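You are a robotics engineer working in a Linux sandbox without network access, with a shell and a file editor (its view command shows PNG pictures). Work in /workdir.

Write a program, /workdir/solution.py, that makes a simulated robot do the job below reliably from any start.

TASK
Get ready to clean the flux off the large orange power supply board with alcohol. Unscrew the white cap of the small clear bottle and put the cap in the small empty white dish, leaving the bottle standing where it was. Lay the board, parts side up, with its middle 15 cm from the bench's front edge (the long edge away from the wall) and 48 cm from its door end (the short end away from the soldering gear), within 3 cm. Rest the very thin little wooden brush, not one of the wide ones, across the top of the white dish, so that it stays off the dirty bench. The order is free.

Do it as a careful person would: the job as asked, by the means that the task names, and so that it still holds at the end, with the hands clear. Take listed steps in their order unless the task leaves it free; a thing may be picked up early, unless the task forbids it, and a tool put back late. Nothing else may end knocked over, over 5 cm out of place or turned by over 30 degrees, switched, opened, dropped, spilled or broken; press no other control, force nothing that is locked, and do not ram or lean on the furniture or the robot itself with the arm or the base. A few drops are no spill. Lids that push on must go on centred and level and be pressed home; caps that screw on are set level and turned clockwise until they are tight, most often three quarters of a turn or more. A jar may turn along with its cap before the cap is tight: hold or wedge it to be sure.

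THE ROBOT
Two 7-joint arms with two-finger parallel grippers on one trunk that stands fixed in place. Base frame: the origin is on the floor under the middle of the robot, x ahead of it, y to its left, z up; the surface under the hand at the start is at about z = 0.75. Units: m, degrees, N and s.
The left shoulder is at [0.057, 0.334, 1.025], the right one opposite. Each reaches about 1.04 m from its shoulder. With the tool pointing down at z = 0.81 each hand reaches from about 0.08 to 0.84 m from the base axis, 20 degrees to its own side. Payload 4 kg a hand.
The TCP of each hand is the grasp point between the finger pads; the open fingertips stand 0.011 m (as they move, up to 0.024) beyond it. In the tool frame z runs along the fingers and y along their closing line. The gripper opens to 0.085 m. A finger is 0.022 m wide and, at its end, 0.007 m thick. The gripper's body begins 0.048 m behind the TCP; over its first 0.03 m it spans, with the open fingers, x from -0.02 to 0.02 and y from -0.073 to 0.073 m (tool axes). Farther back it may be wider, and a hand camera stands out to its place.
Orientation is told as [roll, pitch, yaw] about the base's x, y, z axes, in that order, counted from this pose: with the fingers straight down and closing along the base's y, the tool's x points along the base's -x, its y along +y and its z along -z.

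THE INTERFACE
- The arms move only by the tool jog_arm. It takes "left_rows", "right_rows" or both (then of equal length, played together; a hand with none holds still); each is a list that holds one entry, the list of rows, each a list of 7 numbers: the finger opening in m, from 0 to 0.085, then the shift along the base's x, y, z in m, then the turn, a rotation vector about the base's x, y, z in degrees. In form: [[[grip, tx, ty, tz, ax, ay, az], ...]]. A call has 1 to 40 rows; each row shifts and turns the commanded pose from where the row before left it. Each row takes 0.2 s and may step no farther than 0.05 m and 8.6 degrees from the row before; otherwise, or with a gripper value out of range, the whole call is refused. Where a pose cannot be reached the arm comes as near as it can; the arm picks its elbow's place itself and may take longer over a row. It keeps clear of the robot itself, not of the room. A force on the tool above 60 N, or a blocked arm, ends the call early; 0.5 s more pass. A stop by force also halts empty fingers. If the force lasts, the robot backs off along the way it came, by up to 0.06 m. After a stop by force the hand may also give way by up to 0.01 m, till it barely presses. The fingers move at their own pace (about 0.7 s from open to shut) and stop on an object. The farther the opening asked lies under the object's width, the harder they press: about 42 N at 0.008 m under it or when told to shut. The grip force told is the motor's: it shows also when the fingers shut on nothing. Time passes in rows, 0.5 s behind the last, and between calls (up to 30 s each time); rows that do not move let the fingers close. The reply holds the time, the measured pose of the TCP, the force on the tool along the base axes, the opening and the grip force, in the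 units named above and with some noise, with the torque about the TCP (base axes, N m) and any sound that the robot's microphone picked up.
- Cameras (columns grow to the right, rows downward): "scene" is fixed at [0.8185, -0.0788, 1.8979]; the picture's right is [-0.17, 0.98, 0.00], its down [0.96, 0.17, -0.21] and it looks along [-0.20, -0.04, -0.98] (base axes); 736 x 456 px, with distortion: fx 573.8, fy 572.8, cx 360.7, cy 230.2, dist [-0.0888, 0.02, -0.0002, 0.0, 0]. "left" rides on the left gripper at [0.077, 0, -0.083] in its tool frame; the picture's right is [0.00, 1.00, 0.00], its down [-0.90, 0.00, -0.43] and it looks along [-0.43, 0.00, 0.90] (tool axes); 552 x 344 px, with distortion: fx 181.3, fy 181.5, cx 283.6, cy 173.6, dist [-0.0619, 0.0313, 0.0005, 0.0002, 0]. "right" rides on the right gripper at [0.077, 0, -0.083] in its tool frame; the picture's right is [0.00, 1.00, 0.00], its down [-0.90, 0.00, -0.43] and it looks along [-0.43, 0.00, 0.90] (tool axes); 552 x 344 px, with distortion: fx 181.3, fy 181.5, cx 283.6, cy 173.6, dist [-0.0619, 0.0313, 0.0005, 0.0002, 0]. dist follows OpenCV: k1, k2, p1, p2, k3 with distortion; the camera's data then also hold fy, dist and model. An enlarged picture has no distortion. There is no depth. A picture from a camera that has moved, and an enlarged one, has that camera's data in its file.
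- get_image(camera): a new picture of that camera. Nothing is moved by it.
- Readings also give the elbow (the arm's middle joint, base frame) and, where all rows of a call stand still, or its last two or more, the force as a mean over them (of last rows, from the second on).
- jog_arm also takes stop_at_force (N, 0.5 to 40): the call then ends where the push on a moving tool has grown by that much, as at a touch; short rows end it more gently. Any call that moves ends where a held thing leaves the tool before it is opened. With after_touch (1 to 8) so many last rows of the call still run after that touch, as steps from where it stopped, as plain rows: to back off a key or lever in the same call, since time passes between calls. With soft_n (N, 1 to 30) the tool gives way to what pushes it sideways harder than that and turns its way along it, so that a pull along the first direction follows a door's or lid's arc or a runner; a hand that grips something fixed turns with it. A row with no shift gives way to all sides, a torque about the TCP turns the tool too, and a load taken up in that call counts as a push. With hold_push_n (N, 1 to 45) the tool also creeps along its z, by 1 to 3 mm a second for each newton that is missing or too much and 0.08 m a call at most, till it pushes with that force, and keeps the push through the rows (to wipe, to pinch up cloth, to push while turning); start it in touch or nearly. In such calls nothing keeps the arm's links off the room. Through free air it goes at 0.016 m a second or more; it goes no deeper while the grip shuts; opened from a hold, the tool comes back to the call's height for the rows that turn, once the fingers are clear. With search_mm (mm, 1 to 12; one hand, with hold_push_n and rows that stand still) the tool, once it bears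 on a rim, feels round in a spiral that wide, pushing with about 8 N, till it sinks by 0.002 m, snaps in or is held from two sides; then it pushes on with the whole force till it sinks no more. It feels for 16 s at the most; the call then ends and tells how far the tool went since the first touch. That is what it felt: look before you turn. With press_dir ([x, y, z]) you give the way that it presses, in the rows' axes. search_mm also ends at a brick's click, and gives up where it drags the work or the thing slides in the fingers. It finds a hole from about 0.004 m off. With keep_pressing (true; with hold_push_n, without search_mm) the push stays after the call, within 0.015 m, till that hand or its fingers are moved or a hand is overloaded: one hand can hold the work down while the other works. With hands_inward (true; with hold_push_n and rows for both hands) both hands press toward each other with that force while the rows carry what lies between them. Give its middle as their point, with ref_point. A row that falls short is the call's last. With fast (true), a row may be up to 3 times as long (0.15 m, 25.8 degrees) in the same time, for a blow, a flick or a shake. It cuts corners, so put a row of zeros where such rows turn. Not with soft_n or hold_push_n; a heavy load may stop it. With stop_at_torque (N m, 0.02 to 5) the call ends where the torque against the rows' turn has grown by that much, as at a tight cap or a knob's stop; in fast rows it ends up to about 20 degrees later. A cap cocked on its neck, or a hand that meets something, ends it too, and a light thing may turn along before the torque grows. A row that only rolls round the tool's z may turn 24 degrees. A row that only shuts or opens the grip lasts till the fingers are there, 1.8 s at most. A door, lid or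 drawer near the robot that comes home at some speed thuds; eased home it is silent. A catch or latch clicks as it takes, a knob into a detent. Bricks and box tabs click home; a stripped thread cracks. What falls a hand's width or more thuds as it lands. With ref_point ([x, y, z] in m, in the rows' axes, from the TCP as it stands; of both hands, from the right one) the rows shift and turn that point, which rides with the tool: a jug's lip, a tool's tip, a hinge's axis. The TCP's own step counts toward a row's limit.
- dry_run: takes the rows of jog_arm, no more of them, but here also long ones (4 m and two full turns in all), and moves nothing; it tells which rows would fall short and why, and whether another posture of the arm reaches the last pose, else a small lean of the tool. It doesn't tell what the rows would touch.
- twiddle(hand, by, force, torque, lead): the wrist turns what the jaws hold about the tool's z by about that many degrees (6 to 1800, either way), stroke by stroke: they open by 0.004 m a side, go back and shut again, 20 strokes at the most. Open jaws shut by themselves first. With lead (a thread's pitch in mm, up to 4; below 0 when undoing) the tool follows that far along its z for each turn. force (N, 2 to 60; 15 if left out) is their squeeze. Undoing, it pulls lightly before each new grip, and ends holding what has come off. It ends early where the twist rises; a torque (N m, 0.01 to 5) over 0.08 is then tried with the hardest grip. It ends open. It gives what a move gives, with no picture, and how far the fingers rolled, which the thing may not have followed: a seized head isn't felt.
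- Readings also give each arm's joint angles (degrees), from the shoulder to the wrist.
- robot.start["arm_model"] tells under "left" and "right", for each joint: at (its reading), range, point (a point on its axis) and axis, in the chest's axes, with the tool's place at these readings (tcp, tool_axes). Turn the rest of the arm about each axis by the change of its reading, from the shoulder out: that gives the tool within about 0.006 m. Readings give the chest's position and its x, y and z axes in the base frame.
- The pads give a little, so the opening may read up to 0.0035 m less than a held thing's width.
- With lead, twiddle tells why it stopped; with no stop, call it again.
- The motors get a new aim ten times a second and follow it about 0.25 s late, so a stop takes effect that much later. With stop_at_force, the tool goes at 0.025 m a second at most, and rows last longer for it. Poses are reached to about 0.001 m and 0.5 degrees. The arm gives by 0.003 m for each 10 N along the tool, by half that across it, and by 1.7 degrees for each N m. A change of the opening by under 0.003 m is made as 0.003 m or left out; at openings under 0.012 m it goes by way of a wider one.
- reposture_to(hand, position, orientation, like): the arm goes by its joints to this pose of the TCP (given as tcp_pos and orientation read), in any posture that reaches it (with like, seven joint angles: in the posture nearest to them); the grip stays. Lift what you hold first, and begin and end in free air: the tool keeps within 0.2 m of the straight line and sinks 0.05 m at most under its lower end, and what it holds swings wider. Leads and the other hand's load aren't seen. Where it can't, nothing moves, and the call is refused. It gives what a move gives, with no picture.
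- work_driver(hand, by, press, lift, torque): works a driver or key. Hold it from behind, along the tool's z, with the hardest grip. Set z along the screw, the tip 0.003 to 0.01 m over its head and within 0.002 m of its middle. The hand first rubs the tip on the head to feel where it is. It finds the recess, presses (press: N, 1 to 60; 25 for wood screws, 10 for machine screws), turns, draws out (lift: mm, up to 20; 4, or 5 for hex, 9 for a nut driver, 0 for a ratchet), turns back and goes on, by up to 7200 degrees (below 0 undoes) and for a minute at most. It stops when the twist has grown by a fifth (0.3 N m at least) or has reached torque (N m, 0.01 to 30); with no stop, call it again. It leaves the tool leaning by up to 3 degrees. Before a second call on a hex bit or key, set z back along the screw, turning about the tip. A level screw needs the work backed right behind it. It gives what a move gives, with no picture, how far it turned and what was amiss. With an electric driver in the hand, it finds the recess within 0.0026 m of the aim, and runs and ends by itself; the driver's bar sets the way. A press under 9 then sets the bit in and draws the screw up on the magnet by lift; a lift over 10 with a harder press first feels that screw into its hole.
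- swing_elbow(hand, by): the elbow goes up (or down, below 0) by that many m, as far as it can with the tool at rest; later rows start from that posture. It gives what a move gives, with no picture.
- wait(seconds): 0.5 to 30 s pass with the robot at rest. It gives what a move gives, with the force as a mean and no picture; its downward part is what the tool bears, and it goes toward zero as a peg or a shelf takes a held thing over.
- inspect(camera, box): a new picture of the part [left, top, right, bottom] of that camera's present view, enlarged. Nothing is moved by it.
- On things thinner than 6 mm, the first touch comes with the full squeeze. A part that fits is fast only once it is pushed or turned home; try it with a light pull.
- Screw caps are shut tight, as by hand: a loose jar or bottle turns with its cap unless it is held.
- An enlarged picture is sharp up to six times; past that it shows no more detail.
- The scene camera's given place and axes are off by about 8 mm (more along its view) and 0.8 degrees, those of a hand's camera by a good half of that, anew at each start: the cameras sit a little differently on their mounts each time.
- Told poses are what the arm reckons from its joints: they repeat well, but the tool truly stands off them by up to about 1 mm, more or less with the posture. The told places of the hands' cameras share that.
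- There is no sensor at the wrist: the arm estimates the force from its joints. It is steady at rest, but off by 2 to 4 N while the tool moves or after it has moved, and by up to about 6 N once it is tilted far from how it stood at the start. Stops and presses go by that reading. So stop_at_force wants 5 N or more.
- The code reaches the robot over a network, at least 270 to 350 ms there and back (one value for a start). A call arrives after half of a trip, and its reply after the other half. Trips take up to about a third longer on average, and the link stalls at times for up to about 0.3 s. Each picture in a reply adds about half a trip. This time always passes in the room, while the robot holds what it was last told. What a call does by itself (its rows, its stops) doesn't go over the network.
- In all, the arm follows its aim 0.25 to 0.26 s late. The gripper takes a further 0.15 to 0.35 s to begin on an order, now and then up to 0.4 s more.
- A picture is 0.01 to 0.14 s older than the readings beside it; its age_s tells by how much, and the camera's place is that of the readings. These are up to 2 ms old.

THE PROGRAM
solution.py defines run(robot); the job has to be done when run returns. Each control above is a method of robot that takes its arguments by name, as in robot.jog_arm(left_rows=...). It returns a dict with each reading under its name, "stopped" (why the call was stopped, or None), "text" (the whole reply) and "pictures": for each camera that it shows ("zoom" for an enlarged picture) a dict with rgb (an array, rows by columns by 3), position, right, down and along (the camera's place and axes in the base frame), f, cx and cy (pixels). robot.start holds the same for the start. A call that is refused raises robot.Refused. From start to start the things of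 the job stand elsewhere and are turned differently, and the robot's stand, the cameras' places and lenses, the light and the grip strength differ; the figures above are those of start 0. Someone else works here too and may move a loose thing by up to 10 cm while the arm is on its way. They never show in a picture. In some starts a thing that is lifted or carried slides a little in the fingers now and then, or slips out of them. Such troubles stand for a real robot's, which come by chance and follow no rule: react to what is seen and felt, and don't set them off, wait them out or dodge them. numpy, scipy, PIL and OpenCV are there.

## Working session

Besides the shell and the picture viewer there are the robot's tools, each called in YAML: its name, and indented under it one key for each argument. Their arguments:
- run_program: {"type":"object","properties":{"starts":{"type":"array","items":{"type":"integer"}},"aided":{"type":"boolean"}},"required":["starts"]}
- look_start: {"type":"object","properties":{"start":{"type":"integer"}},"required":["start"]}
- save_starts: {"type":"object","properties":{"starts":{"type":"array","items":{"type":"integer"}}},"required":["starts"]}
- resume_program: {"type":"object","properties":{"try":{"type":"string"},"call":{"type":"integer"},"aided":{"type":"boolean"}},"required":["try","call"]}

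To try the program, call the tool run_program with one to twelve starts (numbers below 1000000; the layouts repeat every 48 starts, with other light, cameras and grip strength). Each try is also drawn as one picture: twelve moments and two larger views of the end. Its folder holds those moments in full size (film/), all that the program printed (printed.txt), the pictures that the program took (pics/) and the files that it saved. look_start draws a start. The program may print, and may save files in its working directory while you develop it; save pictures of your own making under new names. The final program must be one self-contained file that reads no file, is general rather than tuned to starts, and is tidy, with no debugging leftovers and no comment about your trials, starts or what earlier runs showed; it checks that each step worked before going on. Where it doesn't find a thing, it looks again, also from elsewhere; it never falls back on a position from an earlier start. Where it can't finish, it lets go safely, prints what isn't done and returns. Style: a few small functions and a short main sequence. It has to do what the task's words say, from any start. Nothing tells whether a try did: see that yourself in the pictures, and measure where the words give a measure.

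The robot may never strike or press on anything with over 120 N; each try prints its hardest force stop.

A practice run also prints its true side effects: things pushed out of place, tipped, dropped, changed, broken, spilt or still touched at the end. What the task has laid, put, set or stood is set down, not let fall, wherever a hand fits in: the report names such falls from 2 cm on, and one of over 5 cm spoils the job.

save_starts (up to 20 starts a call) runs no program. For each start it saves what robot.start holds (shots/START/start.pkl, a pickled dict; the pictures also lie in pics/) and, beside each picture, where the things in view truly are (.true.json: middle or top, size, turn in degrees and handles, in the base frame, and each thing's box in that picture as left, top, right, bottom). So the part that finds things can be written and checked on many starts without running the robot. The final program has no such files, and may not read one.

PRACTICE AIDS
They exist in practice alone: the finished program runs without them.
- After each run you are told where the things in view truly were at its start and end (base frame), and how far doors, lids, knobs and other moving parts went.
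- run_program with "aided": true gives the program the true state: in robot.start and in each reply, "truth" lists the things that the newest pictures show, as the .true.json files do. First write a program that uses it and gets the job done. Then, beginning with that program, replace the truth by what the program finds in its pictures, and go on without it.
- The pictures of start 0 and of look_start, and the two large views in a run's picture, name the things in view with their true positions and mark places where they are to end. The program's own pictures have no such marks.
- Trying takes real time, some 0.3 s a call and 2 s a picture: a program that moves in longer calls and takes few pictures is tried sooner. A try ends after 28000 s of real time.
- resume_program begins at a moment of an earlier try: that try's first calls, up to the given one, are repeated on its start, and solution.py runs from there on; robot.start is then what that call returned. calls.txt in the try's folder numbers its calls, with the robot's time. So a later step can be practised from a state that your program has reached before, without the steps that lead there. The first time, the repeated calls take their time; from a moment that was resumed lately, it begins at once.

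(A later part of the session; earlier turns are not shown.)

```bash
cd /workdir && cat dev/main.py
```

```text
"""Uncaps the bottle, rests the fine brush across the dish and lays the power supply board ready.

The hands' cameras survey the bench before and after every step, and a step is repeated until a
survey shows it done. A pose is [x, y, z, heading, lean]: the place of the fingertips, the direction
in which the hand's camera stands out, and the angle by which the fingers lean that way.
"""
from collections import namedtuple
from itertools import product

import cv2
import numpy as np
from numpy.linalg import norm
from scipy.optimize import least_squares
from scipy.spatial.transform import Rotation

BENCH = 0.75
DISH_FLOOR = BENCH + 0.004
RIM = BENCH + 0.02                  # top of the dish
NECK = BENCH + 0.053                # lower edge of the cap on its bottle
LOW = BENCH + 0.037                 # things are carried at this height
FREE_AIR = BENCH + 0.14
BOARD_MIDDLE = (-0.0113, -0.0036)   # from the transformer, by which the board is found and held
BOARD_PLACE = (0.15, -0.48)         # from the corner of the front edge and the door end
TIP = 0.024                         # from the TCP to the fingertips
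WRIST = 0.334                       # from the wrist's centre to the fingertips
ARM = 0.725                         # the farthest that the wrist is sent from the shoulder
WIDE = 0.085
TRIES = 5

Shape = namedtuple("Shape", "size yaws cell least parts")
Part = namedtuple("Part", "weight tint height outline")
Thing = namedtuple("Thing", "xy yaw foot score")


class Setback(Exception):
    """A step did not go as planned."""


# ---------------------------------------------------------------- geometry

def unit(degrees):
    return np.stack([np.cos(np.radians(degrees)), np.sin(np.radians(degrees))], -1)


def wrapped(degrees, period=360):
    return (degrees + period / 2) % period - period / 2


def turned(points, degrees):
    return np.asarray(points) @ [unit(degrees), unit(degrees + 90)]


def axes(pose):
    return Rotation.from_euler("ZY", [pose[3], -pose[4]], degrees=True).as_matrix() * [1, -1, -1]


def backed(pose, distance):
    return pose - distance * np.r_[axes(pose)[:, 2], 0, 0]


def raised(pose, z):
    return np.r_[pose[:2], max(pose[2], z), pose[3:]]


def pinch(xy, z, heading, lean):
    """The pose whose fingertips meet over xy with their lowest corner at z."""
    shift = 0.011 * np.sin(np.radians(lean))
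    return np.r_[xy + shift * unit(heading), z + shift, wrapped(heading), lean]


def outline(corners, count=40):
    """Evenly spaced points along a polygon, and the direction to the left of its way at each."""
    loop = np.vstack([corners, corners[:1]])
    lengths = np.r_[0, np.cumsum(norm(np.diff(loop, axis=0), axis=1))]
    marks = (np.arange(count) + 0.5) * lengths[-1] / count
    before, after = (np.transpose([np.interp(marks + step, lengths, c) for c in loop.T]) for step in (-1e-4, 1e-4))
    return np.array([(before + after) / 2, turned(after - before, 90) / 2e-4])


def rounded(length, width, radius, centre=(0, 0)):
    around = unit(np.arange(2.5, 360, 5))
    return outline(radius * around + np.sign(around) * (np.array([length, width]) / 2 - radius) + centre)


def rod(*sections):
    """The outline of a rod along x, from its (x, radius) sections."""
    return outline(np.vstack([np.multiply(sections, [1, -1]), sections[::-1]]))


DISC = outline(0.009 * unit(np.arange(0, 360, 5)))
HOLE = outline(0.0052 * unit(np.arange(360, 0, -5)))
SHAPES = {
    "corner": Shape((0.3, 0.3, 0), range(-12, 13, 4), 0.003, 0.6, [
        Part(1, "grey", 0, outline([(0.2, 0), (0, 0), (0, -0.2), (0.2, -0.2)], 80)[:, :40])]),
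    "board": Shape((0.156, 0.081, 0.024), range(0, 360, 4), 0.0015, 0.47, [
        Part(0.5, "green", 0.021, rounded(0.02, 0.013, 0.002)),
        Part(0.5, "tan", 0.003, rounded(0.133, 0.074, 0.001, BOARD_MIDDLE))]),
    "dish": Shape((0.06, 0.06, 0.02), range(0, 90, 4), 0.0015, 0.66, [
        Part(1, "white", 0.02, rounded(0.06, 0.06, 0.013))]),
    "brush": Shape((0.11, 0.005, 0.005), range(0, 360, 4), 0.001, 0.56, [
        Part(0.6, "tan", 0.003, rod((-0.0465, 0.0013), (-0.025, 0.0022), (-0.003, 0.0027), (0.015, 0.0025))),
        Part(0.4, "white", 0.003, rod((0.015, 0.0021), (0.043, 0.0016)))]),
    "bottle": Shape((0.029, 0.029, 0.063), [0], 0.001, 0.68, [
        Part(0.5, "white", 0.051, DISC), Part(0.5, "white", 0.051, HOLE)]),
    "cap": Shape((0.018, 0.018, 0.01), [0], 0.001, 0.66, [
        Part(1, "white", 0.01, DISC), Part(-0.7, "white", 0.01, HOLE)]),
}


# ---------------------------------------------------------------- seeing

class View:
    """A picture with its camera; mount is the error of the camera's mount (shift, turn)."""

    def __init__(self, picture, mount=(0,) * 6):
        told = np.column_stack([picture[k] for k in ("right", "down", "along")])
        self.rgb = picture["rgb"].astype(np.float32)
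        self.size = np.array(self.rgb.shape[1::-1])
        self.axes = told @ Rotation.from_rotvec(mount[3:]).as_matrix()
        self.place = picture["position"] + told @ mount[:3]
        self.focus = np.array([picture["f"], picture.get("fy", picture["f"])])
        self.middle = np.array([picture["cx"], picture["cy"]])
        self.dist = np.array(picture.get("dist", np.zeros(5)), float)

    def pixels(self, points):
        seen = (np.asarray(points) - self.place) @ self.axes
        x, y = np.moveaxis(seen[..., :2] / np.maximum(seen[..., 2:], 1e-3), -1, 0)
        k1, k2, p1, p2, k3 = self.dist
        r = x * x + y * y
        bend = 1 + r * (k1 + r * (k2 + r * k3)) + 2 * p1 * y + 2 * p2 * x
        return np.stack([x * bend + p2 * r, y * bend + p1 * r], -1) * self.focus + self.middle

    def bench_points(self, pixels):
        flat = ((pixels - self.middle) / self.focus).reshape(-1, 1, 2)
        flat = cv2.undistortPoints(flat, np.eye(3), self.dist)[:, 0]
        rays = np.c_[flat, np.ones(len(flat))] @ self.axes.T
        return self.place[:2] + rays[:, :2] * (BENCH - self.place[2]) / rays[:, 2:]

    def from_above(self, corner, cells, cell, z):
        """A square map of the plane at height z, with rows along x, and which cells are in view."""
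        x, y = np.meshgrid(*(c + cell * np.arange(cells) for c in corner), indexing="ij")
        grid = self.pixels(np.stack([x, y, np.full_like(x, z)], -1)).clip(-1e4, 1e4).astype(np.float32)
        inside = ((grid >= 1) & (grid <= self.size - 2)).all(-1)
        return cv2.remap(self.rgb, grid, None, cv2.INTER_LINEAR, borderMode=cv2.BORDER_REPLICATE), inside


def blur(image, sigma):
    return cv2.GaussianBlur(image, (0, 0), sigma)


def bench_matches(views, centre, cell=0.001, patch=25, reach=50):
    """Pairs of pixels at which two views show the same spot of the bench's mottled top."""
    corner, maps, pairs = centre - 250 * cell, [], []
    for view in views:
        rgb, inside = view.from_above(corner, 500, cell, BENCH)
        grey = np.log(rgb.mean(-1) + 10)
        maps.append(np.tanh(8 * (blur(grey, 1.5) - blur(grey, 8))) * inside)
    for i, j in product(range(reach, 500 - reach, patch), repeat=2):
        part = maps[0][i - patch:i + patch, j - patch:j + patch]
        fit = cv2.matchTemplate(maps[1][i - reach:i + reach, j - reach:j + reach], part, cv2.TM_CCOEFF_NORMED)
        if part.all() and fit.max() > 0.7:
            cells = np.array([i, j]) + [(0, 0), np.add(np.unravel_index(fit.argmax(), fit.shape), patch - reach)]
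            pairs.append([view.pixels([*(corner + cell * at), BENCH]) for view, at in zip(views, cells)])
    return np.array(pairs)


def mount_error(pictures, centre):
    """The error of a camera's mount that makes its pictures of the bench agree."""
    links = [(a, b, bench_matches([View(a), View(b)], centre)) for n, a in enumerate(pictures) for b in pictures[:n]]

    def gaps(mount):
        apart = [View(a, mount).bench_points(pairs[:, 0]) - View(b, mount).bench_points(pairs[:, 1])
                 for a, b, pairs in links if len(pairs)]
        return np.concatenate(apart + [0.1 * mount], axis=None)

    mount = np.zeros(6)
    for scale in (0.005, 0.001):
        mount = least_squares(gaps, mount, loss="cauchy", f_scale=scale, x_scale=0.005).x
    return mount


def tinted(rgb, tint):
    """How bright each cell is, how free of the floor's olive, or how strongly it shows a colour."""
    r, g, b = np.moveaxis(rgb, -1, 0)
    total = r + g + b + 40
    if tint == "white":
        return total / 400
    if tint == "grey":
        return 4 + 20 * (b - g) / total
    colour = (np.minimum(g, 3 * r - 2 * g) - b if tint == "tan" else g - np.maximum(r, b)) / total
    return (10 * (colour - np.median(colour).clip(-0.03, 0.03)) - 0.2).clip(0, 1.5)


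def best_fit(view, shape, foot, centre, reach, cell, yaws, avoid):
    """The place and turn at which a shape's outlines agree best with the edges in a view."""
    margin = round(0.7 * max(shape.size) / cell)
    cells = 2 * (round(reach / cell) + margin) + 1
    corner, layers, edges = centre - cells // 2 * cell, [], []
    for part in shape.parts:
        rgb, inside = view.from_above(corner, cells, cell, foot + part.height)
        layer = tinted(blur(rgb, 1), part.tint)
        slope = np.array(np.gradient(layer)) * inside
        layers.append(layer * inside)
        edges.append((slope / np.hypot(norm(slope, axis=0), 0.025)).reshape(2, -1))
    places = np.argwhere(layers[0][margin:-margin, margin:-margin] > 0.2) + margin
    places = places[clearance(np.insert(corner + cell * places, 2, BENCH, axis=1), avoid) > 0.004]
    index, best = places @ [cells, 1], Thing(centre, 0, foot, 0)
    full = np.zeros((cells, cells)) #DEV
    for yaw in yaws:
        score = np.zeros(len(places), np.float32)
        for part, (along_x, along_y) in zip(shape.parts, edges):
            points, inward = turned(part.outline, yaw).astype(np.float32)
            for offset, (x, y) in zip(np.rint(points / cell).astype(int) @ [cells, 1], inward):
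                match = along_x[index + offset] * x + along_y[index + offset] * y
                # Glare and shade can reverse an edge, so a reversed one still counts for something.
                score += np.square(match * match * match) * (0.7 + 0.3 * match) * (part.weight / len(points))
        full.flat[index] = np.maximum(full.flat[index], score) #DEV
        if score.max(initial=0) > best.score:
            best = Thing(corner + cell * places[score.argmax()], yaw, foot, float(score.max()))
    best_fit.full = corner, cell, full #DEV
    return best


def find(view, name, foot, centre, reach, avoid=()):
    """The best match for a thing whose foot is at that height, within reach of a point."""
    shape = SHAPES[name]
    rough = best_fit(view, shape, foot, centre, reach, shape.cell, shape.yaws, avoid)
    find.full = best_fit.full #DEV
    fine = best_fit(view, shape, foot, rough.xy, 0.004, shape.cell / 3,
                    rough.yaw + np.arange(-3, 4) if len(shape.yaws) > 1 else [0], ())
    return fine._replace(score=rough.score)


def search(views, name, foot, avoid=()):
    """The best match in any of the views, or None if it is not convincing."""
    best = max((find(view, name, foot, view.bench_points(view.size / 2)[0], 0.27, avoid) for view in views),
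               key=lambda thing: thing.score)
    return best if best.score > SHAPES[name].least else None


def confirm(views, name, foot, xy, reach):
    """Like search, but near a point where the thing is expected, so a part of it may be hidden."""
    best = max((find(view, name, foot, xy, reach) for view in views), key=lambda thing: thing.score)
    return best if best.score > 0.48 else None


# ---------------------------------------------------------------- the hands

class Hand:
    def __init__(self, robot, name):
        self.robot, self.name = robot, name
        self.side = 1 if name == "left" else -1
        self.shoulder = np.array([0.06, 0.33 * self.side, 1.025])
        self.reply = robot.start
        self.pose = self.measured()
        self.opening = WIDE
        self.load = np.empty((0, 3))    # points on what is carried, in tool axes from the fingertips
        self.tried = []
        self.mount = None
        camera, (tcp, frame) = robot.start["pictures"][name], self.tool()
        self.lens = View({**camera, "position": (camera["position"] - tcp) @ frame,
                          **{k: camera[k] @ frame for k in ("right", "down", "along")}})

    def width(self):
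        return self.reply[f"{self.name}_grip_width"]

    def holds(self):
        return self.opening == 0 and self.width() > 0.0015

    def tool(self):
        turn = Rotation.from_euler("xyz", self.reply[f"{self.name}_orientation"], degrees=True)
        return np.array(self.reply[f"{self.name}_tcp_pos"]), turn.as_matrix() * [-1, 1, -1]

    def measured(self):
        tcp, frame = self.tool()
        heading, _, lean = Rotation.from_matrix(frame * [1, -1, -1]).as_euler("ZXY", degrees=True)
        return np.r_[tcp + TIP * frame[:, 2], heading, -lean]

    def bearing(self, point):
        return float(np.degrees(np.arctan2(*(point[:2] - self.shoulder[:2])[::-1])))

    def within_reach(self, pose):
        """The pose, drawn level toward the shoulder as far as the arm's length requires."""
        wrist = backed(pose, WRIST)[:3] - self.shoulder
        excess = max(1 - np.sqrt(ARM ** 2 - wrist[2] ** 2) / norm(wrist[:2]), 0)
        return pose - np.r_[excess * wrist[:2], 0, 0, 0]

    def jog(self, goal, step=0.03, **options):
        """Go straight toward a pose; tell by how much it was missed, a degree counting as a millimetre."""
        way = goal - self.pose
        count = min(int(max(norm(way[:3]) / step, norm(way[3:]) / 7)) + 1, 40)
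        path = [(backed(pose, TIP)[:3], axes(pose)) for pose in np.linspace(self.pose, goal, count + 1)]
        rows = [np.r_[self.opening, b - a, Rotation.from_matrix(to @ since.T).as_rotvec(degrees=True)].tolist()
                for (a, since), (b, to) in zip(path, path[1:])]
        self.reply = self.robot.jog_arm(**{f"{self.name}_rows": [rows]}, **options)
        missed = norm(wrapped(self.measured() - goal) * [1, 1, 1, 0.001, 0.001])
        self.pose = self.measured() if self.reply["stopped"] or missed > 0.004 else goal
        return missed

    def move(self, goal, step=0.03):
        if self.jog(goal, step) > 0.01 or self.reply["stopped"]:
            raise Setback(self.reply["stopped"] or f"the {self.name} hand did not get where it was sent")

    def feel(self, goal, slack=0.005):
        """Go slowly toward a pose and stop at a touch, which may come up to slack before it."""
        missed = self.jog(goal, 0.003, stop_at_force=6)
        if missed > 0.003:
            missed = self.jog(goal, 0.003, stop_at_force=8)
        if missed > slack:
            raise Setback(f"the {self.name} hand met something too early")

    def travel(self, goal):
        """Go through free air to a pose, ending with the elbow up and the wrist unwound."""
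        try:
            self.reply = self.robot.reposture_to(
< truncated lines 317-356 >
...zoom"], self.mount)

    def calibrate(self):
        """Look at the bench from several sides to learn how the camera sits on its mount."""
        y, pictures = 0.19 * self.side - 0.03, []
        for x, up, heading, lean in ((0.63, 0, 90, 0), (0.63, 0, 0, 0), (0.63, 0, -90, 0),
                                     (0.7, 0, -20, 30), (0.54, 0.15, 0, 12)):
            self.travel(np.array([x, y, FREE_AIR + up, heading * self.side, lean]))
            pictures.append(self.robot.get_image(camera=self.name)["pictures"][self.name])
        self.mount = mount_error(pictures, np.array([0.68, y]))

    def overview(self, shift):
        """Views of the near and the far part of this hand's side of the work area."""
        if self.mount is None:
            self.calibrate()
        views = []
        for x, lean in ((0.6, 12), (0.86, 30)):
            centre = np.array([x, 0.07 + 0.17 * self.side]) + shift
            self.travel(self.within_reach(backed(pinch(centre, BENCH, 0, lean), 0.3)))
            views.append(self.view(centre, BENCH, 0.2))
        self.park()
        return views


# ---------------------------------------------------------------- planning

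def hull(opening):
    """Points on the outside of the hand, in tool axes from the fingertips."""
    points = []
    for back in np.arange(0, 0.2, 0.01):
        thick = np.interp(back, [0.03, 0.045], [0.011, 0.02])
        broad = min(opening / 2 + np.interp(back, [0, 0.025, 0.051, 0.088], [0.007, 0.014, 0.032, 0.06]), 0.072)
        fingers = [(x * thick, y * broad) for x, y in product((-1, 0, 1), np.linspace(-1, 1, 7)) if back < 0.105]
        body = [0.048 * unit(angle) for angle in range(0, 360, 30) if back > 0.095]
        points += [(*point, -back) for point in fingers + body]
    return np.array(points)


def clearance(points, obstacles):
    """Each point's distance from the nearest of the boxes around the (name, thing) pairs."""
    least = np.ones(len(points))
    for name, thing in obstacles:
        length, width, height = SHAPES[name].size
        outside = np.c_[abs(turned(points[:, :2] - thing.xy, -thing.yaw)) - [length / 2, width / 2],
                        points[:, 2] - thing.foot - height]
        least = np.minimum(least, norm(outside.clip(0), axis=1) + outside.max(1).clip(None, 0))
    return least


def strain(hand, pose, body, obstacles, margin):
    """A cost that grows as a pose nears the arm's limits or brings the body's points close to things."""
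    stretch = norm(backed(pose, WRIST)[:3] - hand.shoulder)
    room = clearance(pose[:3] + body @ axes(pose).T, obstacles).min()
    return (max(stretch - 0.71, 0.34 - stretch, 0) / 0.003) ** 2 + 60 * max(1 - room / margin, 0) ** 2


def fan(yaw, period, play):
    """Headings along a thing's axes and up to play degrees off them, each with its cost."""
    return {yaw + turn + off: (off / 8) ** 2 for turn in range(0, 360, period) for off in range(-play, play + 1, 6)}


def easiest(hand, xy, z, headings, leans, opening, obstacles):
    """The cost and pose of the best way to pinch at a place; a way that was tried before costs more."""
    body, options = np.vstack([hull(opening), hand.load]), []
    for (heading, cost), lean in product(headings.items(), leans):
        pose = pinch(xy, z, heading, lean)
        cost += lean / 10 + (wrapped(heading - hand.bearing(xy)) / 70) ** 4
        cost += 15 * sum(np.allclose(pose, old, rtol=0, atol=[0.01, 0.01, 0.01, 9, 9]) for old in hand.tried)
        options.append((cost + max(strain(hand, backed(pose, d), body, obstacles, 0.012) for d in (0, 0.04)), pose))
    return min(options, key=lambda option: option[0])


def carry(hand, goal, obstacles):
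    """Take the load to a pose, low over the bench and around or else over what stands in the way."""
    body, routes = np.vstack([hull(hand.width()), hand.load]), []
    for up, share, aside in product((0, 0.045), np.linspace(0, 1, 5), np.linspace(-0.12, 0.12, 9)):
        start, end = raised(hand.pose, goal[2] + up), raised(goal, goal[2] + up)
        via, way = start + share * (end - start), (end - start)[:2]
        via[:3] = *(via[:2] + aside * turned(way, 90) / (norm(way) + 1e-6)), end[2]
        stops, cost = [hand.pose, start, via, end, goal], 1000 * up
        for a, b in zip(stops[1:], stops[2:]):
            path = np.linspace(b, a, int(norm((b - a) * [100, 100, 100, 0.1, 0.1])), endpoint=False)
            cost += sum(1 + 0.3 * strain(hand, pose, body, obstacles, 0.018) for pose in path)
        routes.append((cost, stops))
    for pose in min(routes, key=lambda route: route[0])[1]:
        if not np.allclose(pose, hand.pose):
            hand.move(pose, 0.02)
        if not hand.holds():
            raise Setback(f"the {hand.name} hand lost its load")


# ---------------------------------------------------------------- the job

class Job:
    def __init__(self, robot):
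        self.robot = robot
        self.hands = Hand(robot, "left"), Hand(robot, "right")
        self.things = dict.fromkeys(SHAPES)

    def where(self, name):
        if not self.things[name]:
            raise Setback(f"the {name} was not found")
        return self.things[name]

    def obstacles(self, *but):
        return [(name, thing) for name, thing in self.things.items() if thing and name not in ("corner", *but)]

    def survey(self):
        """Find everything afresh, looking from further places as long as something is missing."""
        views = []
        for shift in ((0, 0), (0.04, 0.09), (-0.04, -0.1)):
            views += [view for hand in self.hands for view in hand.overview(shift)]
            self.take_stock(views)
            if all(self.things.values()):
                return

    def take_stock(self, views):
        things = self.things
        things["corner"] = things["corner"] or search(views, "corner", BENCH)
        things["board"], things["dish"] = board, dish = search(views, "board", BENCH), search(views, "dish", BENCH)
        avoid = [("board", board)] if board else []
        things["brush"] = brush = search(views, "brush", BENCH, avoid)
        if dish and (not brush or (abs(turned(dish.xy - brush.xy, -brush.yaw)) < [0.065, 0.027]).all()):
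            things["brush"] = confirm(views, "brush", RIM, dish.xy, 0.07)
        bottle = search(views, "bottle", BENCH, avoid) if things["bottle"] else None
        if not self.cap_in_dish():
            things["cap"] = capped = None if bottle else search(views, "cap", NECK, avoid)
            if capped:
                bottle = capped._replace(foot=BENCH)
            elif bottle:
                in_dish = dish and confirm(views, "cap", DISH_FLOOR, dish.xy, 0.018)
                things["cap"] = in_dish or search(views, "cap", BENCH, avoid)
        things["bottle"] = bottle or things["bottle"]

    def cap_in_dish(self):
        cap, dish = self.things["cap"], self.things["dish"]
        return cap and dish and norm(cap.xy - dish.xy) < 0.028

    def brush_on_dish(self):
        brush, dish = self.things["brush"], self.things["dish"]
        return brush and dish and norm(brush.xy - dish.xy) < 0.013

    def board_offset(self):
        board, corner = self.where("board"), self.where("corner")
        return corner.xy + turned(BOARD_PLACE, corner.yaw) - board.xy - turned(BOARD_MIDDLE, board.yaw)

    def board_in_place(self):
        return self.things["board"] and self.things["corner"] and norm(self.board_offset()) < 0.012

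    def look(self, hand, name, reach):
        """Find a thing again from close by; None if it is not within reach of where it was."""
        known = self.things[name]
        view = hand.view(known.xy, known.foot, reach + SHAPES[name].size[0] / 2)
        seen = confirm([view], name, known.foot, known.xy, reach)
        self.things[name] = seen or known
        return seen

    def line_up(self, hand, name, pose, opening):
        """Come to just short of a pose at a thing; give back that pose as corrected by close looks."""
        planned = self.things[name]

        def corrected():
            seen = self.look(hand, name, 0.02)
            if not seen or norm(seen.xy - planned.xy) > 0.015 or abs(wrapped(seen.yaw - planned.yaw)) > 10:
                raise Setback(f"the {name} is not where the survey showed it")
            return pose + [*(seen.xy - planned.xy), 0, wrapped(seen.yaw - planned.yaw), 0]

        hand.tried.append(pose)
        hand.travel(hand.within_reach(raised(backed(pose, 0.1), FREE_AIR)))
        hand.opening = opening
        hand.move(hand.within_reach(backed(corrected(), 0.04)))
        return corrected()

    def take(self, hand, name):
        """Note that a thing now rides in the hand."""
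        thing, self.things[name] = self.things[name], None
        foot = turned(np.multiply(list(product(np.linspace(-0.5, 0.5, 7), repeat=2)), SHAPES[name].size[:2]), thing.yaw)
        hand.load = (np.insert(thing.xy + foot, 2, thing.foot, axis=1) - hand.pose[:3]) @ axes(hand.pose)

    def pick_up(self, name, pick, place, opening, widths, slack=0.005):
        """Grasp a thing with the hand and lean that suit both places, each given as (xy, z, headings)."""
        options = []
        for hand, lean in product(self.hands, range(0, 70, 5)):
            here, pose = easiest(hand, *pick, [lean], opening, self.obstacles(name))
            there, _ = easiest(hand, *place, [lean], opening, self.obstacles(name, "dish", "cap"))
            options.append((here + there, hand, pose))
        _, hand, pose = min(options, key=lambda option: option[0])
        hand.grasp(self.line_up(hand, name, pose, opening), widths, slack)
        self.take(hand, name)
        return hand

    def lower_to_dish(self, hand, z, leans, play):
        """Bring the load over the dish, following the dish if it has moved, and lower it to height z."""
        for short in (0.04, 0.12, -0.03, 0.04, 0.06):
            dish = self.where("dish")
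            _, pose = easiest(hand, dish.xy, z, fan(dish.yaw, 90, play), leans, 0.02, self.obstacles("dish", "cap"))
            carry(hand, hand.within_reach(pinch(dish.xy - short * unit(pose[3]), LOW, *pose[3:])), self.obstacles())
            seen = self.look(hand, "dish", 0.12)
            if seen and norm(seen.xy - dish.xy) < 0.015:
                hand.move(pinch(seen.xy, LOW, *pose[3:]), 0.02)
                hand.feel(pinch(seen.xy, z, *pose[3:]), 0.016)
                if not hand.holds():
                    raise Setback(f"the {hand.name} hand lost its load")
                return
        raise Setback("the dish was not found again")

    def unscrew(self):
        """The right hand holds the bottle while the left one turns the cap off."""
        turner, holder = self.hands
        headings = {heading: ((heading - 60) / 20) ** 2 for heading in range(0, 95, 5)}
        _, hold = easiest(holder, self.where("cap").xy, BENCH + 0.012, headings, [71], 0.05,
                          self.obstacles("cap", "bottle"))
        holder.grasp(self.line_up(holder, "cap", hold, 0.05), (0.025, 0.032))
        hold, cap = holder.pose, self.things["cap"]
        self.things["bottle"] = cap._replace(foot=BENCH)
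        grip = turner.within_reach(pinch(cap.xy, NECK + 0.002, hold[3] - 55, 0))
        holder.move(hold + [*(grip[:2] - cap.xy), 0, 0, 0], 0.004)     # slides a far bottle into reach
        self.things["cap"] = cap._replace(xy=grip[:2])
        turner.feel(self.line_up(turner, "cap", grip, 0.03))
        turner.reply = self.robot.twiddle(hand=turner.name, by=-900, force=25, torque=1.0, lead=-2)
        turner.pose = turner.measured()
        if "come off" not in turner.reply["text"]:
            raise Setback("the cap did not come off")
        turner.opening = 0
        self.things["cap"] = Thing(turner.pose[:2], 0, turner.pose[2] - 0.002, 1)
        self.take(turner, "cap")
        turner.move(raised(turner.pose, NECK + 0.02), 0.005)
        holder.move(hold, 0.004)
        holder.let_go(0.02)
        return turner

    def stow_cap(self):
        cap, dish = self.where("cap"), self.where("dish")
        hand = self.unscrew() if cap.foot == NECK else self.pick_up(
            "cap", (cap.xy, BENCH + 0.001, fan(0, 15, 0)), (dish.xy, DISH_FLOOR, fan(0, 15, 0)), 0.03, (0.008, 0.022))
        self.lower_to_dish(hand, DISH_FLOOR + 0.002, range(0, 70, 5), 42)
        self.things["cap"] = self.things["dish"]._replace(foot=DISH_FLOOR)
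        hand.let_go(0.006)

    def rest_brush(self):
        brush, dish = self.where("brush"), self.where("dish")
        hand = self.pick_up("brush", (brush.xy, max(BENCH, brush.foot - 0.014), fan(brush.yaw, 180, 18)),
                            (dish.xy, RIM, fan(dish.yaw, 90, 24)), 0.018, (0.002, 0.008), 0.005 + brush.foot - BENCH)
        self.lower_to_dish(hand, RIM, [hand.pose[4]], 24)
        hand.let_go()

    def lay_board(self):
        board = self.where("board")
        across, z = {wrapped(board.yaw + 90, 180): 0}, BENCH + 0.011
        hand = self.pick_up("board", (board.xy, z, across), (board.xy + self.board_offset(), z, across), 0.04, (0.027, 0.034))
        corner = self.where("corner")
        goal = corner.xy + turned(BOARD_PLACE, corner.yaw) - turned(BOARD_MIDDLE, board.yaw)
        carry(hand, pinch(goal, z + LOW - BENCH, *hand.pose[3:]), self.obstacles())
        hand.feel(pinch(goal, z - 0.001, *hand.pose[3:]), 0.018)
        hand.let_go(0.01)

    def clear_hands(self):
        """Take both hands out of the work area; a load is first set down on a free spot nearby."""
        for hand in sorted(self.hands, key=lambda hand: len(hand.load)):
            if len(hand.load) and hand.holds():
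                body = np.vstack([hull(hand.width() + 0.01), hand.load])
                sink = (hand.pose[:3] + body @ axes(hand.pose).T)[:, 2].min() - BENCH
                spots = [hand.pose + [x, y, -sink, 0, 0] for x, y in product(np.linspace(-0.12, 0.12, 9), repeat=2)]
                spot = min(spots, key=lambda p: 100 * norm(p - hand.pose) + strain(hand, p, body, self.obstacles(), 0.02))
                hand.jog(raised(spot, hand.pose[2]), 0.02)
                hand.jog(spot, 0.003, stop_at_force=8)
            hand.let_go()


def run(robot):
    job = Job(robot)
    steps = {"putting the bottle's cap in the dish": (job.stow_cap, job.cap_in_dish),
             "resting the brush across the dish": (job.rest_brush, job.brush_on_dish),
             "laying the board in its place": (job.lay_board, job.board_in_place)}
    tries = dict.fromkeys(steps, 0)
    while True:
        job.clear_hands()
        job.survey()
        undone = [name for name, (_, done) in steps.items() if not done()]
        name = next((name for name in undone if tries[name] < TRIES), None)
        if not name:
            break
        tries[name] += 1
        try:
            steps[name][0]()
        except (Setback, robot.Refused) as trouble:
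            print(f"While {name}: {trouble}")
    print("Not done: " + "; ".join(undone) if undone else "All done.")
```

```bash
cd /workdir && cat dev/build.sh dev/spy.py dev/ed.py dev/show.py dev/tr.py dev/t4.py dev/common.py; ls runs
```

```text
#!/bin/bash
# build.sh spy [extra] | final
cd /workdir/dev
if [ "$1" = final ]; then grep -v '#DEV' main.py > ../solution.py
else (grep -v '#DEV' main.py; cat spy.py $2) > ../solution.py; fi
cd .. && python -B -c "import solution"


# ================= development harness =================
import pickle as _pk, time as _time, traceback as _tb
_run, _find = run, find
_N = {'cap': 'lid', 'dish': 'cleaning dish', 'brush': 'fine flux brush', 'board': 'power supply board', 'bottle': 'small clear bottle'}
def _true(T, name):
    t = T.get(_N[name])
    if t is None: return None
    off = {'board': (0.0113, 0.0136), 'brush': (-0.005, 0)}.get(name, (0, 0))
    return Thing(np.array(t['centre'][:2]) + turned(off, t['yaw']), t['yaw'], t['foot_top_z'][0], 1.0)
class _Spy:
    def __init__(s, r):
        s._r = r; s.start = r.start; s.Refused = r.Refused; s.T = {}; s.f = open('log.txt', 'w'); s.n = 0; s.pics = []; s.finds = []
        for t in r.start.get('truth') or []: s.T[t['name']] = t
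    def w(s, *a): print(*a, file=s.f, flush=True)
    def __getattr__(s, k):
        def call(**a):
            s.n += 1
            h = a.get('hand') or a.get('camera') or ('left' if 'left_rows' in a else 'right')
            try: rep = getattr(s._r, k)(**a)
            except Exception as e:
                s.w(s.n, k, h, 'REFUSED', e, {x: y for x, y in a.items() if 'rows' not in x}); raise
            for t in rep.get('truth') or []: s.T[t['name']] = t
            if 'left_tcp_pos' in rep:
                R = Rotation.from_euler('xyz', rep[h + '_orientation'], degrees=True).as_matrix() * [-1, 1, -1]
                e = Rotation.from_matrix(R * [1, -1, -1]).as_euler('ZXY', degrees=True)
                rows = a.get(h + '_rows')
                s.w(s.n, k[:4], h[0], 't%.0f' % rep['time'], np.round(rep[h + '_tcp_pos'] + TIP * R[:, 2], 4).tolist(), 'h%.1f l%.1f r%.1f' % (e[0], -e[2], e[1]),
                    'q', ' '.join('%d' % q for q in rep[h + '_joint angles']), 'F', ' '.join('%.0f' % q for q in rep[h + '_ft_force']), 'g%.4f/%.0f' % (rep[h + '_grip_width'], rep[h + '_gripper_force']),
                    ('n%d' % len(rows[0]) if rows else ''), ('sf' if 'stop_at_force' in a else ''))
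                for l in rep['text'].split('\n'):
                    if not l.startswith(('time', 'left_', 'right_', 'chest', 'taken')) and 'joints allow' not in l: s.w('    >>', l[:200])
            for c, p in (rep.get('pictures') or {}).items():
                s.pics.append(dict(n=s.n, cam=h, kind=k, pic={**p, 'rgb': cv2.imencode('.png', p['rgb'])[1]}, T={t['name']: t for t in rep.get('truth') or []}))
            return rep
        return call
def find(view, name, foot, centre, reach, avoid=()):
    t0 = _time.process_time()
    t = _true(_S.T, name) if name in _N else None
    f = _find(view, name, foot, centre, reach, avoid)
    if f.score > .45 or reach < .2:
        _S.w('   find', name, 'pic', view.n, 'foot %.3f reach %.2f' % (foot, reach), np.round(f.xy, 4), 'yaw %.0f score %.2f' % (f.yaw, f.score),
             '' if t is None else 'err %s' % (np.round((f.xy - t.xy) * 1e3, 1)))
    _S.finds.append(dict(n=view.n, mount=view.mount, name=name, foot=foot, centre=centre, reach=reach, avoid=[(n, tuple(t)) for n, t in avoid], got=tuple(f)))
    return f
_init = View.__init__
def _vinit(self, picture, mount=np.zeros(6)):
    _init(self, picture, mount); self.n = _S.n; self.mount = mount
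View.__init__ = _vinit
def print(*a, **k):
    import builtins
    builtins.print(*a, **k)
    if not k: _S.w('PRINT', *a)
def run(robot):
    global _S
    _S = _Spy(robot); _S.mounts = None
    try: _run(_S)
    except Exception: print(_tb.format_exc()[-600:])
    finally: _pk.dump(dict(pics=_S.pics, finds=_S.finds, mounts=_S.mounts), open('log.pkl', 'wb'))
def sub(a,b,f='/workdir/dev/main.py'):
    s=open(f).read()
    assert s.count(a)==1,(s.count(a),a)
    open(f,'w').write(s.replace(a,b))
def between(a,z,b,f='/workdir/dev/main.py'):
    s=open(f).read()
    i=s.index(a);j=s.index(z,i) if z else len(s)
    open(f,'w').write(s[:i]+b+s[j:])
import sys
from common import *
ims=[]
for a in sys.argv[1:]:
    d,ns=a.split(':');L=log2(d)
    for n in (map(int,ns.split(',')) if ns else L['byn']): ims.append(label(L['byn'][n]['pic']['rgb'],d[9:]+':'+str(n)))
if len(ims)>9: ims=[cv2.resize(i,None,fx=.7,fy=.7,interpolation=cv2.INTER_AREA) for i in ims]
mont(ims,4 if len(ims)>9 else 3 if len(ims)>4 else 2,'/workdir/dev/m0.png')
import sys
from common import *
N = {'cap': 'lid', 'dish': 'cleaning dish', 'brush': 'fine flux brush', 'board': 'power supply board', 'bottle': 'small clear bottle'}
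for d in sys.argv[1:]:
    L=pickle.load(open(f'/workdir/runs/{d}/log.pkl','rb'));print('==',d)
    for k,n in N.items():
        last=None;out=[]
        for e in L['pics']:
            t=e['T'].get(n)
            if t and (last is None or np.abs(np.subtract(t['centre'],last['centre'])).max()>.0025 or abs(t['tilt']-last['tilt'])>3):
                out.append('%d:%s y%d t%d'%(e['n'],' '.join('%d'%(1e3*c) for c in t['centre']),t['yaw'],t['tilt']));last=t
        if len(out)>1:print(' ',k,' | '.join(out))
import glob,sys,time
from common import *
from main import *
import main
from p1 import true,N,R
cv2.setNumThreads(1)
def one(d):
    L=log2(d);out=[]
    F=[f for f in L['finds'] if f['name']=='dish' and f['reach']>.2]
    r=R();r.start=load(0)[0];j=Job(r)
    for k in range(0,len(F),4):
        V=[View(L['byn'][f['n']]['pic'],f['mount']) for f in F[k:k+4]]
        T={}
        for f in F[k:k+4]:T.update(L['byn'][f['n']]['T'])
        t0=time.process_time();j.take_stock(V);s=d+' '
        for n,t in j.things.items():
            tr=true(T,'bottle').xy+[-.16,.3] if n=='corner' else true(T,n).xy if N[n] in T else np.zeros(2)
            s+=' %s %s'%(n,'NONE' if not t else '%.2f/%d/z%d'%(t.score,1e3*norm(t.xy-tr),1e3*t.foot-749.5))
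        out.append(s+' yaw %d cpu %.0f'%(j.things['corner'].yaw,time.process_time()-t0))
        if k==8:break
    return '\n'.join(out)
from multiprocessing import Pool
print('\n'.join(Pool(2).map(one,[os.path.basename(p) for a in sys.argv[1:] for p in sorted(glob.glob('../runs/'+a))],1)))
import json,pickle,os,numpy as np,cv2
def load(s):
    d=pickle.load(open(f'/workdir/shots/{s}/start.pkl','rb'))
    T={}
    for c in ('scene','left','right'):
        for t in json.load(open(f'/workdir/shots/{s}/pics/000_{c}.true.json'))['things']:
            T[t['name']]=t
    return d,T
def starts(): return sorted(int(x) for x in os.listdir('/workdir/shots'))
def project(pic,P):
    P=np.asarray(P,float)-np.asarray(pic['position'])
    z=P@np.asarray(pic['along']);x=P@np.asarray(pic['right'])/z;y=P@np.asarray(pic['down'])/z
    k1,k2,p1,p2,k3=pic.get('dist',np.zeros(5)) if pic.get('dist') is not None else np.zeros(5)
    r2=x*x+y*y;k=1+k1*r2+k2*r2*r2+k3*r2**3
    xd=x*k+2*p1*x*y+p2*(r2+2*x*x);yd=y*k+p1*(r2+2*y*y)+2*p2*x*y
    uv=np.stack([pic['f']*xd+pic['cx'],pic.get('fy',pic['f'])*yd+pic['cy']],-1)
    uv[z<0.01]=-1e4
    return uv
def ortho(pic,x0,x1,y0,y1,z,res):
    xs=np.arange(x0,x1,res);ys=np.arange(y0,y1,res)
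    X,Y=np.meshgrid(xs,ys,indexing='ij')
    uv=project(pic,np.stack([X,Y,np.full_like(X,z)],-1)).astype(np.float32)
    return cv2.remap(pic['rgb'],uv[...,0],uv[...,1],cv2.INTER_CUBIC)
def mont(ims,cols,out):
    h=max(i.shape[0] for i in ims);w=max(i.shape[1] for i in ims)
    rows=(len(ims)+cols-1)//cols
    M=np.zeros((rows*h,cols*w,3),np.uint8)
    for k,i in enumerate(ims):
        if i.ndim==2:i=np.dstack([i]*3)
        M[k//cols*h:k//cols*h+i.shape[0],k%cols*w:k%cols*w+i.shape[1]]=i
    cv2.imwrite(out,M[...,::-1])
def loadpic(png):
    p=json.load(open(png[:-4]+'.json'));p['rgb']=cv2.imread(png)[...,::-1].copy()
    for k in ('position','right','down','along','dist'):
        if k in p:p[k]=np.array(p[k],float)
    return p
def loadlog(d):
    L=pickle.load(open(f'/workdir/runs/{d}/log.pkl','rb'))
    for e in L: e['pic']['rgb']=cv2.imdecode(e['pic']['rgb'],1)
    return L
def log2(d):
    L=pickle.load(open(f'/workdir/runs/{d}/log.pkl','rb'))
    for e in L['pics']: e['pic']['rgb']=cv2.imdecode(e['pic']['rgb'],1)
    L['byn']={e['n']:e for e in L['pics']}
    return L
def label(im,t):
    im=np.ascontiguousarray(im);cv2.putText(im,str(t),(4,18),0,.6,(255,0,0),2);return im
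003_start0
004_start1
005_start0
005_start1
006_start0
006_start10
006_start17
006_start2
006_start20
006_start25
006_start28
006_start29
006_start3
006_start30
006_start4
006_start6
007_start1
007_start4
008_start18
008_start20
008_start25
008_start30
008_start4
008_start6
```

```bash
cd /workdir && sed -n 310,362p dev/main.py; cat dev/p1.py | head -30; cat dev/ev.py
```

```text
            raise Setback(f"the {self.name} hand met something too early")

    def travel(self, goal):
        """Go through free air to a pose, ending with the elbow up and the wrist unwound."""
        try:
            self.reply = self.robot.reposture_to(
                hand=self.name, position=backed(goal, TIP)[:3].tolist(),
                orientation=Rotation.from_matrix(axes(goal) * [-1, 1, -1]).as_euler("xyz", degrees=True).tolist(),
                like=[-self.bearing(backed(goal, WRIST)), 45, 0, 80, 0, 20, 0])
            self.pose = self.measured() if self.reply["stopped"] else goal
        except self.robot.Refused:
            self.jog(goal)

    def park(self):
        aside = np.array([0.65, 0.62 * self.side, BENCH + 0.3, 25 * self.side, 50])
        if not np.allclose(self.pose, aside):
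            self.travel(aside)

    def jaws(self, opening):
        self.opening = min(opening, WIDE)
        self.reply = self.robot.jog_arm(**{f"{self.name}_rows": [[[self.opening, 0, 0, 0, 0, 0, 0]] * 2]})

    def grasp(self, pose, widths, slack=0.005):
        self.feel(pose, slack)
        self.jaws(0)
        if not widths[0] < self.width() < widths[1]:
            raise Setback(f"the {self.name} hand did not get a proper hold")

    def let_go(self, gap=0.008):
        """Open just enough, draw back along the fingers, and leave the work area."""
        if self.opening == 0:
            self.jaws(self.width() + gap)
        self.load = np.empty((0, 3))
        if self.pose[2] < FREE_AIR:
            self.jog(self.within_reach(backed(self.pose, 0.045)), 0.01)
            self.jog(self.within_reach(raised(self.pose, FREE_AIR)))
        if self.opening < WIDE:
            self.jaws(WIDE)
        self.park()

    def view(self, xy, z, half):
        """An enlarged picture of a level square."""
        tcp, frame = self.tool()
        corners = self.lens.pixels((np.r_[xy, z] + list(product((-half, half), (-half, half), [0])) - tcp) @ frame)
        box = np.r_[corners.min(0).clip(0, self.lens.size - 40), corners.max(0).clip(40, self.lens.size)]
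        return View(self.robot.inspect(camera=self.name, box=box.astype(int).tolist())["pictures"]["zoom"], self.mount)

    def calibrate(self):
        """Look at the bench from several sides to learn how the camera sits on its mount."""
        y, pictures = 0.19 * self.side - 0.03, []
        for x, up, heading, lean in ((0.63, 0, 90, 0), (0.63, 0, 0, 0), (0.63, 0, -90, 0),
                                     (0.7, 0, -20, 30), (0.54, 0.15, 0, 12)):
            self.travel(np.array([x, y, FREE_AIR + up, heading * self.side, lean]))
from common import *
from main import *
import time
N = {'cap': 'lid', 'dish': 'cleaning dish', 'brush': 'fine flux brush', 'board': 'power supply board', 'bottle': 'small clear bottle'}
def true(T, name):
    t = T.get(N[name])
    off = {'board': (0.0113, 0.0136), 'brush': (-0.005, 0)}.get(name, (0, 0))
    return Thing(np.array(t['centre'][:2]) + turned(off, t['yaw']), t['yaw'], t['foot_top_z'][0], 1.0)
class R: pass
def info(h,p,w,th):
    return '%s h%4d l%2d st%.3f c%3d'%(h.name[0],p[3],p[4],norm(backed(p,WRIST)[:3]-h.shoulder),min(99,1e3*clearance(p[:3]+hull(w)@axes(p).T,th)))
if __name__=='__main__':
  for s in starts():
    d,T=load(s);r=R();r.start=d;j=Job(r);t0=time.time()
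    try: th=j.things={n:true(T,n) for n in ('dish','brush','board','bottle')}
    except Exception as e: print(s,'missing');continue
    c,hold=easiest(j.right,th['bottle'].xy,BENCH+.012,{h:((h-60)/20)**2 for h in range(0,95,5)},[75],.05,without(th,'bottle'))
    dish,brush,board=th['dish'],th['brush'],th['board']
    c,cp=easiest(j.left,dish.xy,BENCH+.005,fan(dish.yaw,90,42),range(0,65,5),.02,without(th,'dish'))
    h,p=j.plan("brush", (brush.xy, BENCH, fan(brush.yaw, 180, 18)), (dish.xy, RIM, fan(dish.yaw, 90, 24)), 0.018)
    c,p2=easiest(h,dish.xy,RIM,fan(dish.yaw,90,24),[p[4]],.02,without(th,'dish','brush'))
    handle, across = turned(TRANSFORMER, board.yaw), {wrapped(board.yaw + 90, 180): 0}
    h3,p3=j.plan("board", (board.xy + handle, BENCH + 0.011, across), (th['bottle'].xy+[-.01,-.18] + handle, BENCH + 0.011, across), 0.04)
    print(s,'|',info(j.right,hold,.05,without(th,'bottle')),'|',info(j.left,cp,.025,without(th,'dish')),'|',info(h,p,.018,without(th,'brush')),'tw%3d'%wrapped(p[3]-brush.yaw,180),info(h,p2,.015,without(th,'brush','dish')),'|',info(h3,p3,.04,without(th,'board','brush')),'%.1f'%(time.time()-t0))
import sys,time,glob
from common import *
from main import *
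from p1 import true,N
cv2.setNumThreads(1)
names=sys.argv[1].split(',');runs=[os.path.basename(p) for a in sys.argv[2:] for p in sorted(glob.glob('/workdir/runs/'+a))]
def one(d):
    L=log2(d);out=[];nsurvey={}
    for f in L['finds']:
        if f['name'] not in names: continue
        e=L['byn'][f['n']];v=View(e['pic'],f['mount']);n=f['name'];sv=f['reach']>.2
        if sv:
            nsurvey[n]=nsurvey.get(n,0)+1
            if nsurvey[n]>4: continue
        t=true(e['T'],n) if N[n] in e['T'] else None
        t0=time.process_time()
        g=find(v,n,f['foot'],f['centre'],max(f['reach'],.06));dt=time.process_time()-t0
        co,cell,full=find.full
        X,Y=np.meshgrid(co[0]+cell*np.arange(full.shape[0]),co[1]+cell*np.arange(full.shape[1]),indexing='ij')
        near=np.hypot(X-t.xy[0],Y-t.xy[1])<(.06 if n=='brush' else .025) if t else X<-9
        vis=False
        if t and near.any():
            uv=v.pixels([*t.xy,f['foot']+.01]);H,W=v.rgb.shape[:2];vis=30<uv[0]<W-30 and 30<uv[1]<H-30 and abs(t.xy-f['centre']).max()<max(f['reach'],.06)
        fa=np.where(near,0,full);at=np.unravel_index(fa.argmax(),fa.shape)
        out.append(dict(key=(n,'survey' if sv else 'close',e['cam'],round(f['foot'],3)),d=d,n=f['n'],vis=vis,true=full[near].max() if vis else np.nan,false=fa.max(),fxy=(X[at],Y[at]),
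            err=np.r_[turned(g.xy-t.xy,-t.yaw if n=='brush' else 0)*1e3,wrapped(g.yaw-t.yaw,SHAPES[n].symmetry)] if vis else None,dt=dt,
            crops=[v.from_above(np.array(c)-.07,140,.001,f['foot']+SHAPES[n].parts[0][1])[0].astype(np.uint8) for c in ((X[at],Y[at]),t.xy if t else (0,0))]))
    return out
if __name__=='__main__':
    from multiprocessing import Pool
    R=sum(Pool(2).map(one,runs,1),[]);ims=[]
    for k in sorted({r['key'] for r in R}):
        r=[x for x in R if x['key']==k];v=[x for x in r if x['vis']];ok=[x for x in v if x['true']>x['false']]
        if not ok: continue
        E=np.array([x['err'] for x in ok])
        print(*k,len(v),'true',np.round(np.percentile([x['true'] for x in v],[0,20,50]),2),'false',np.round(np.percentile([x['false'] for x in r],[50,100]),2),'bad',[(x['d'][9:],x['n']) for x in v if x['true']<=x['false']][:5],'mean',np.round(E.mean(0),1),'max',np.round(abs(E).max(0),1),'t %.1f'%np.mean([x['dt'] for x in r]))
    big=[]
    for x in sorted([x for x in R if x['vis'] and x['true']>x['false']],key=lambda x:-norm(x['err'][:2]))[:6]:
        print(x['key'],x['d'],x['n'],np.round(x['err'],1),round(x['true'],2));big.append(label(log2(x['d'])['byn'][x['n']]['pic']['rgb'],x['d'][9:]+':%d'%x['n']))
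    mont(big,3,'m1.png')
    for n in names:
        r=[x for x in R if x['key'][0]==n]
        def lab(x,i,k):
            im=np.ascontiguousarray(x['crops'][i]);cv2.putText(im,'%s:%d %.2f'%(x['d'][9:],x['n'],x[k]),(2,12),0,.45,(255,0,0) if k=='false' else (0,255,0),1);return im
        ims+=[lab(x,0,'false') for x in sorted(r,key=lambda x:-x['false'])[:5]]+[lab(x,1,'true') for x in sorted([x for x in r if x['vis']],key=lambda x:x['true'])[:5]]
    mont(ims,10,'m0.png')
```

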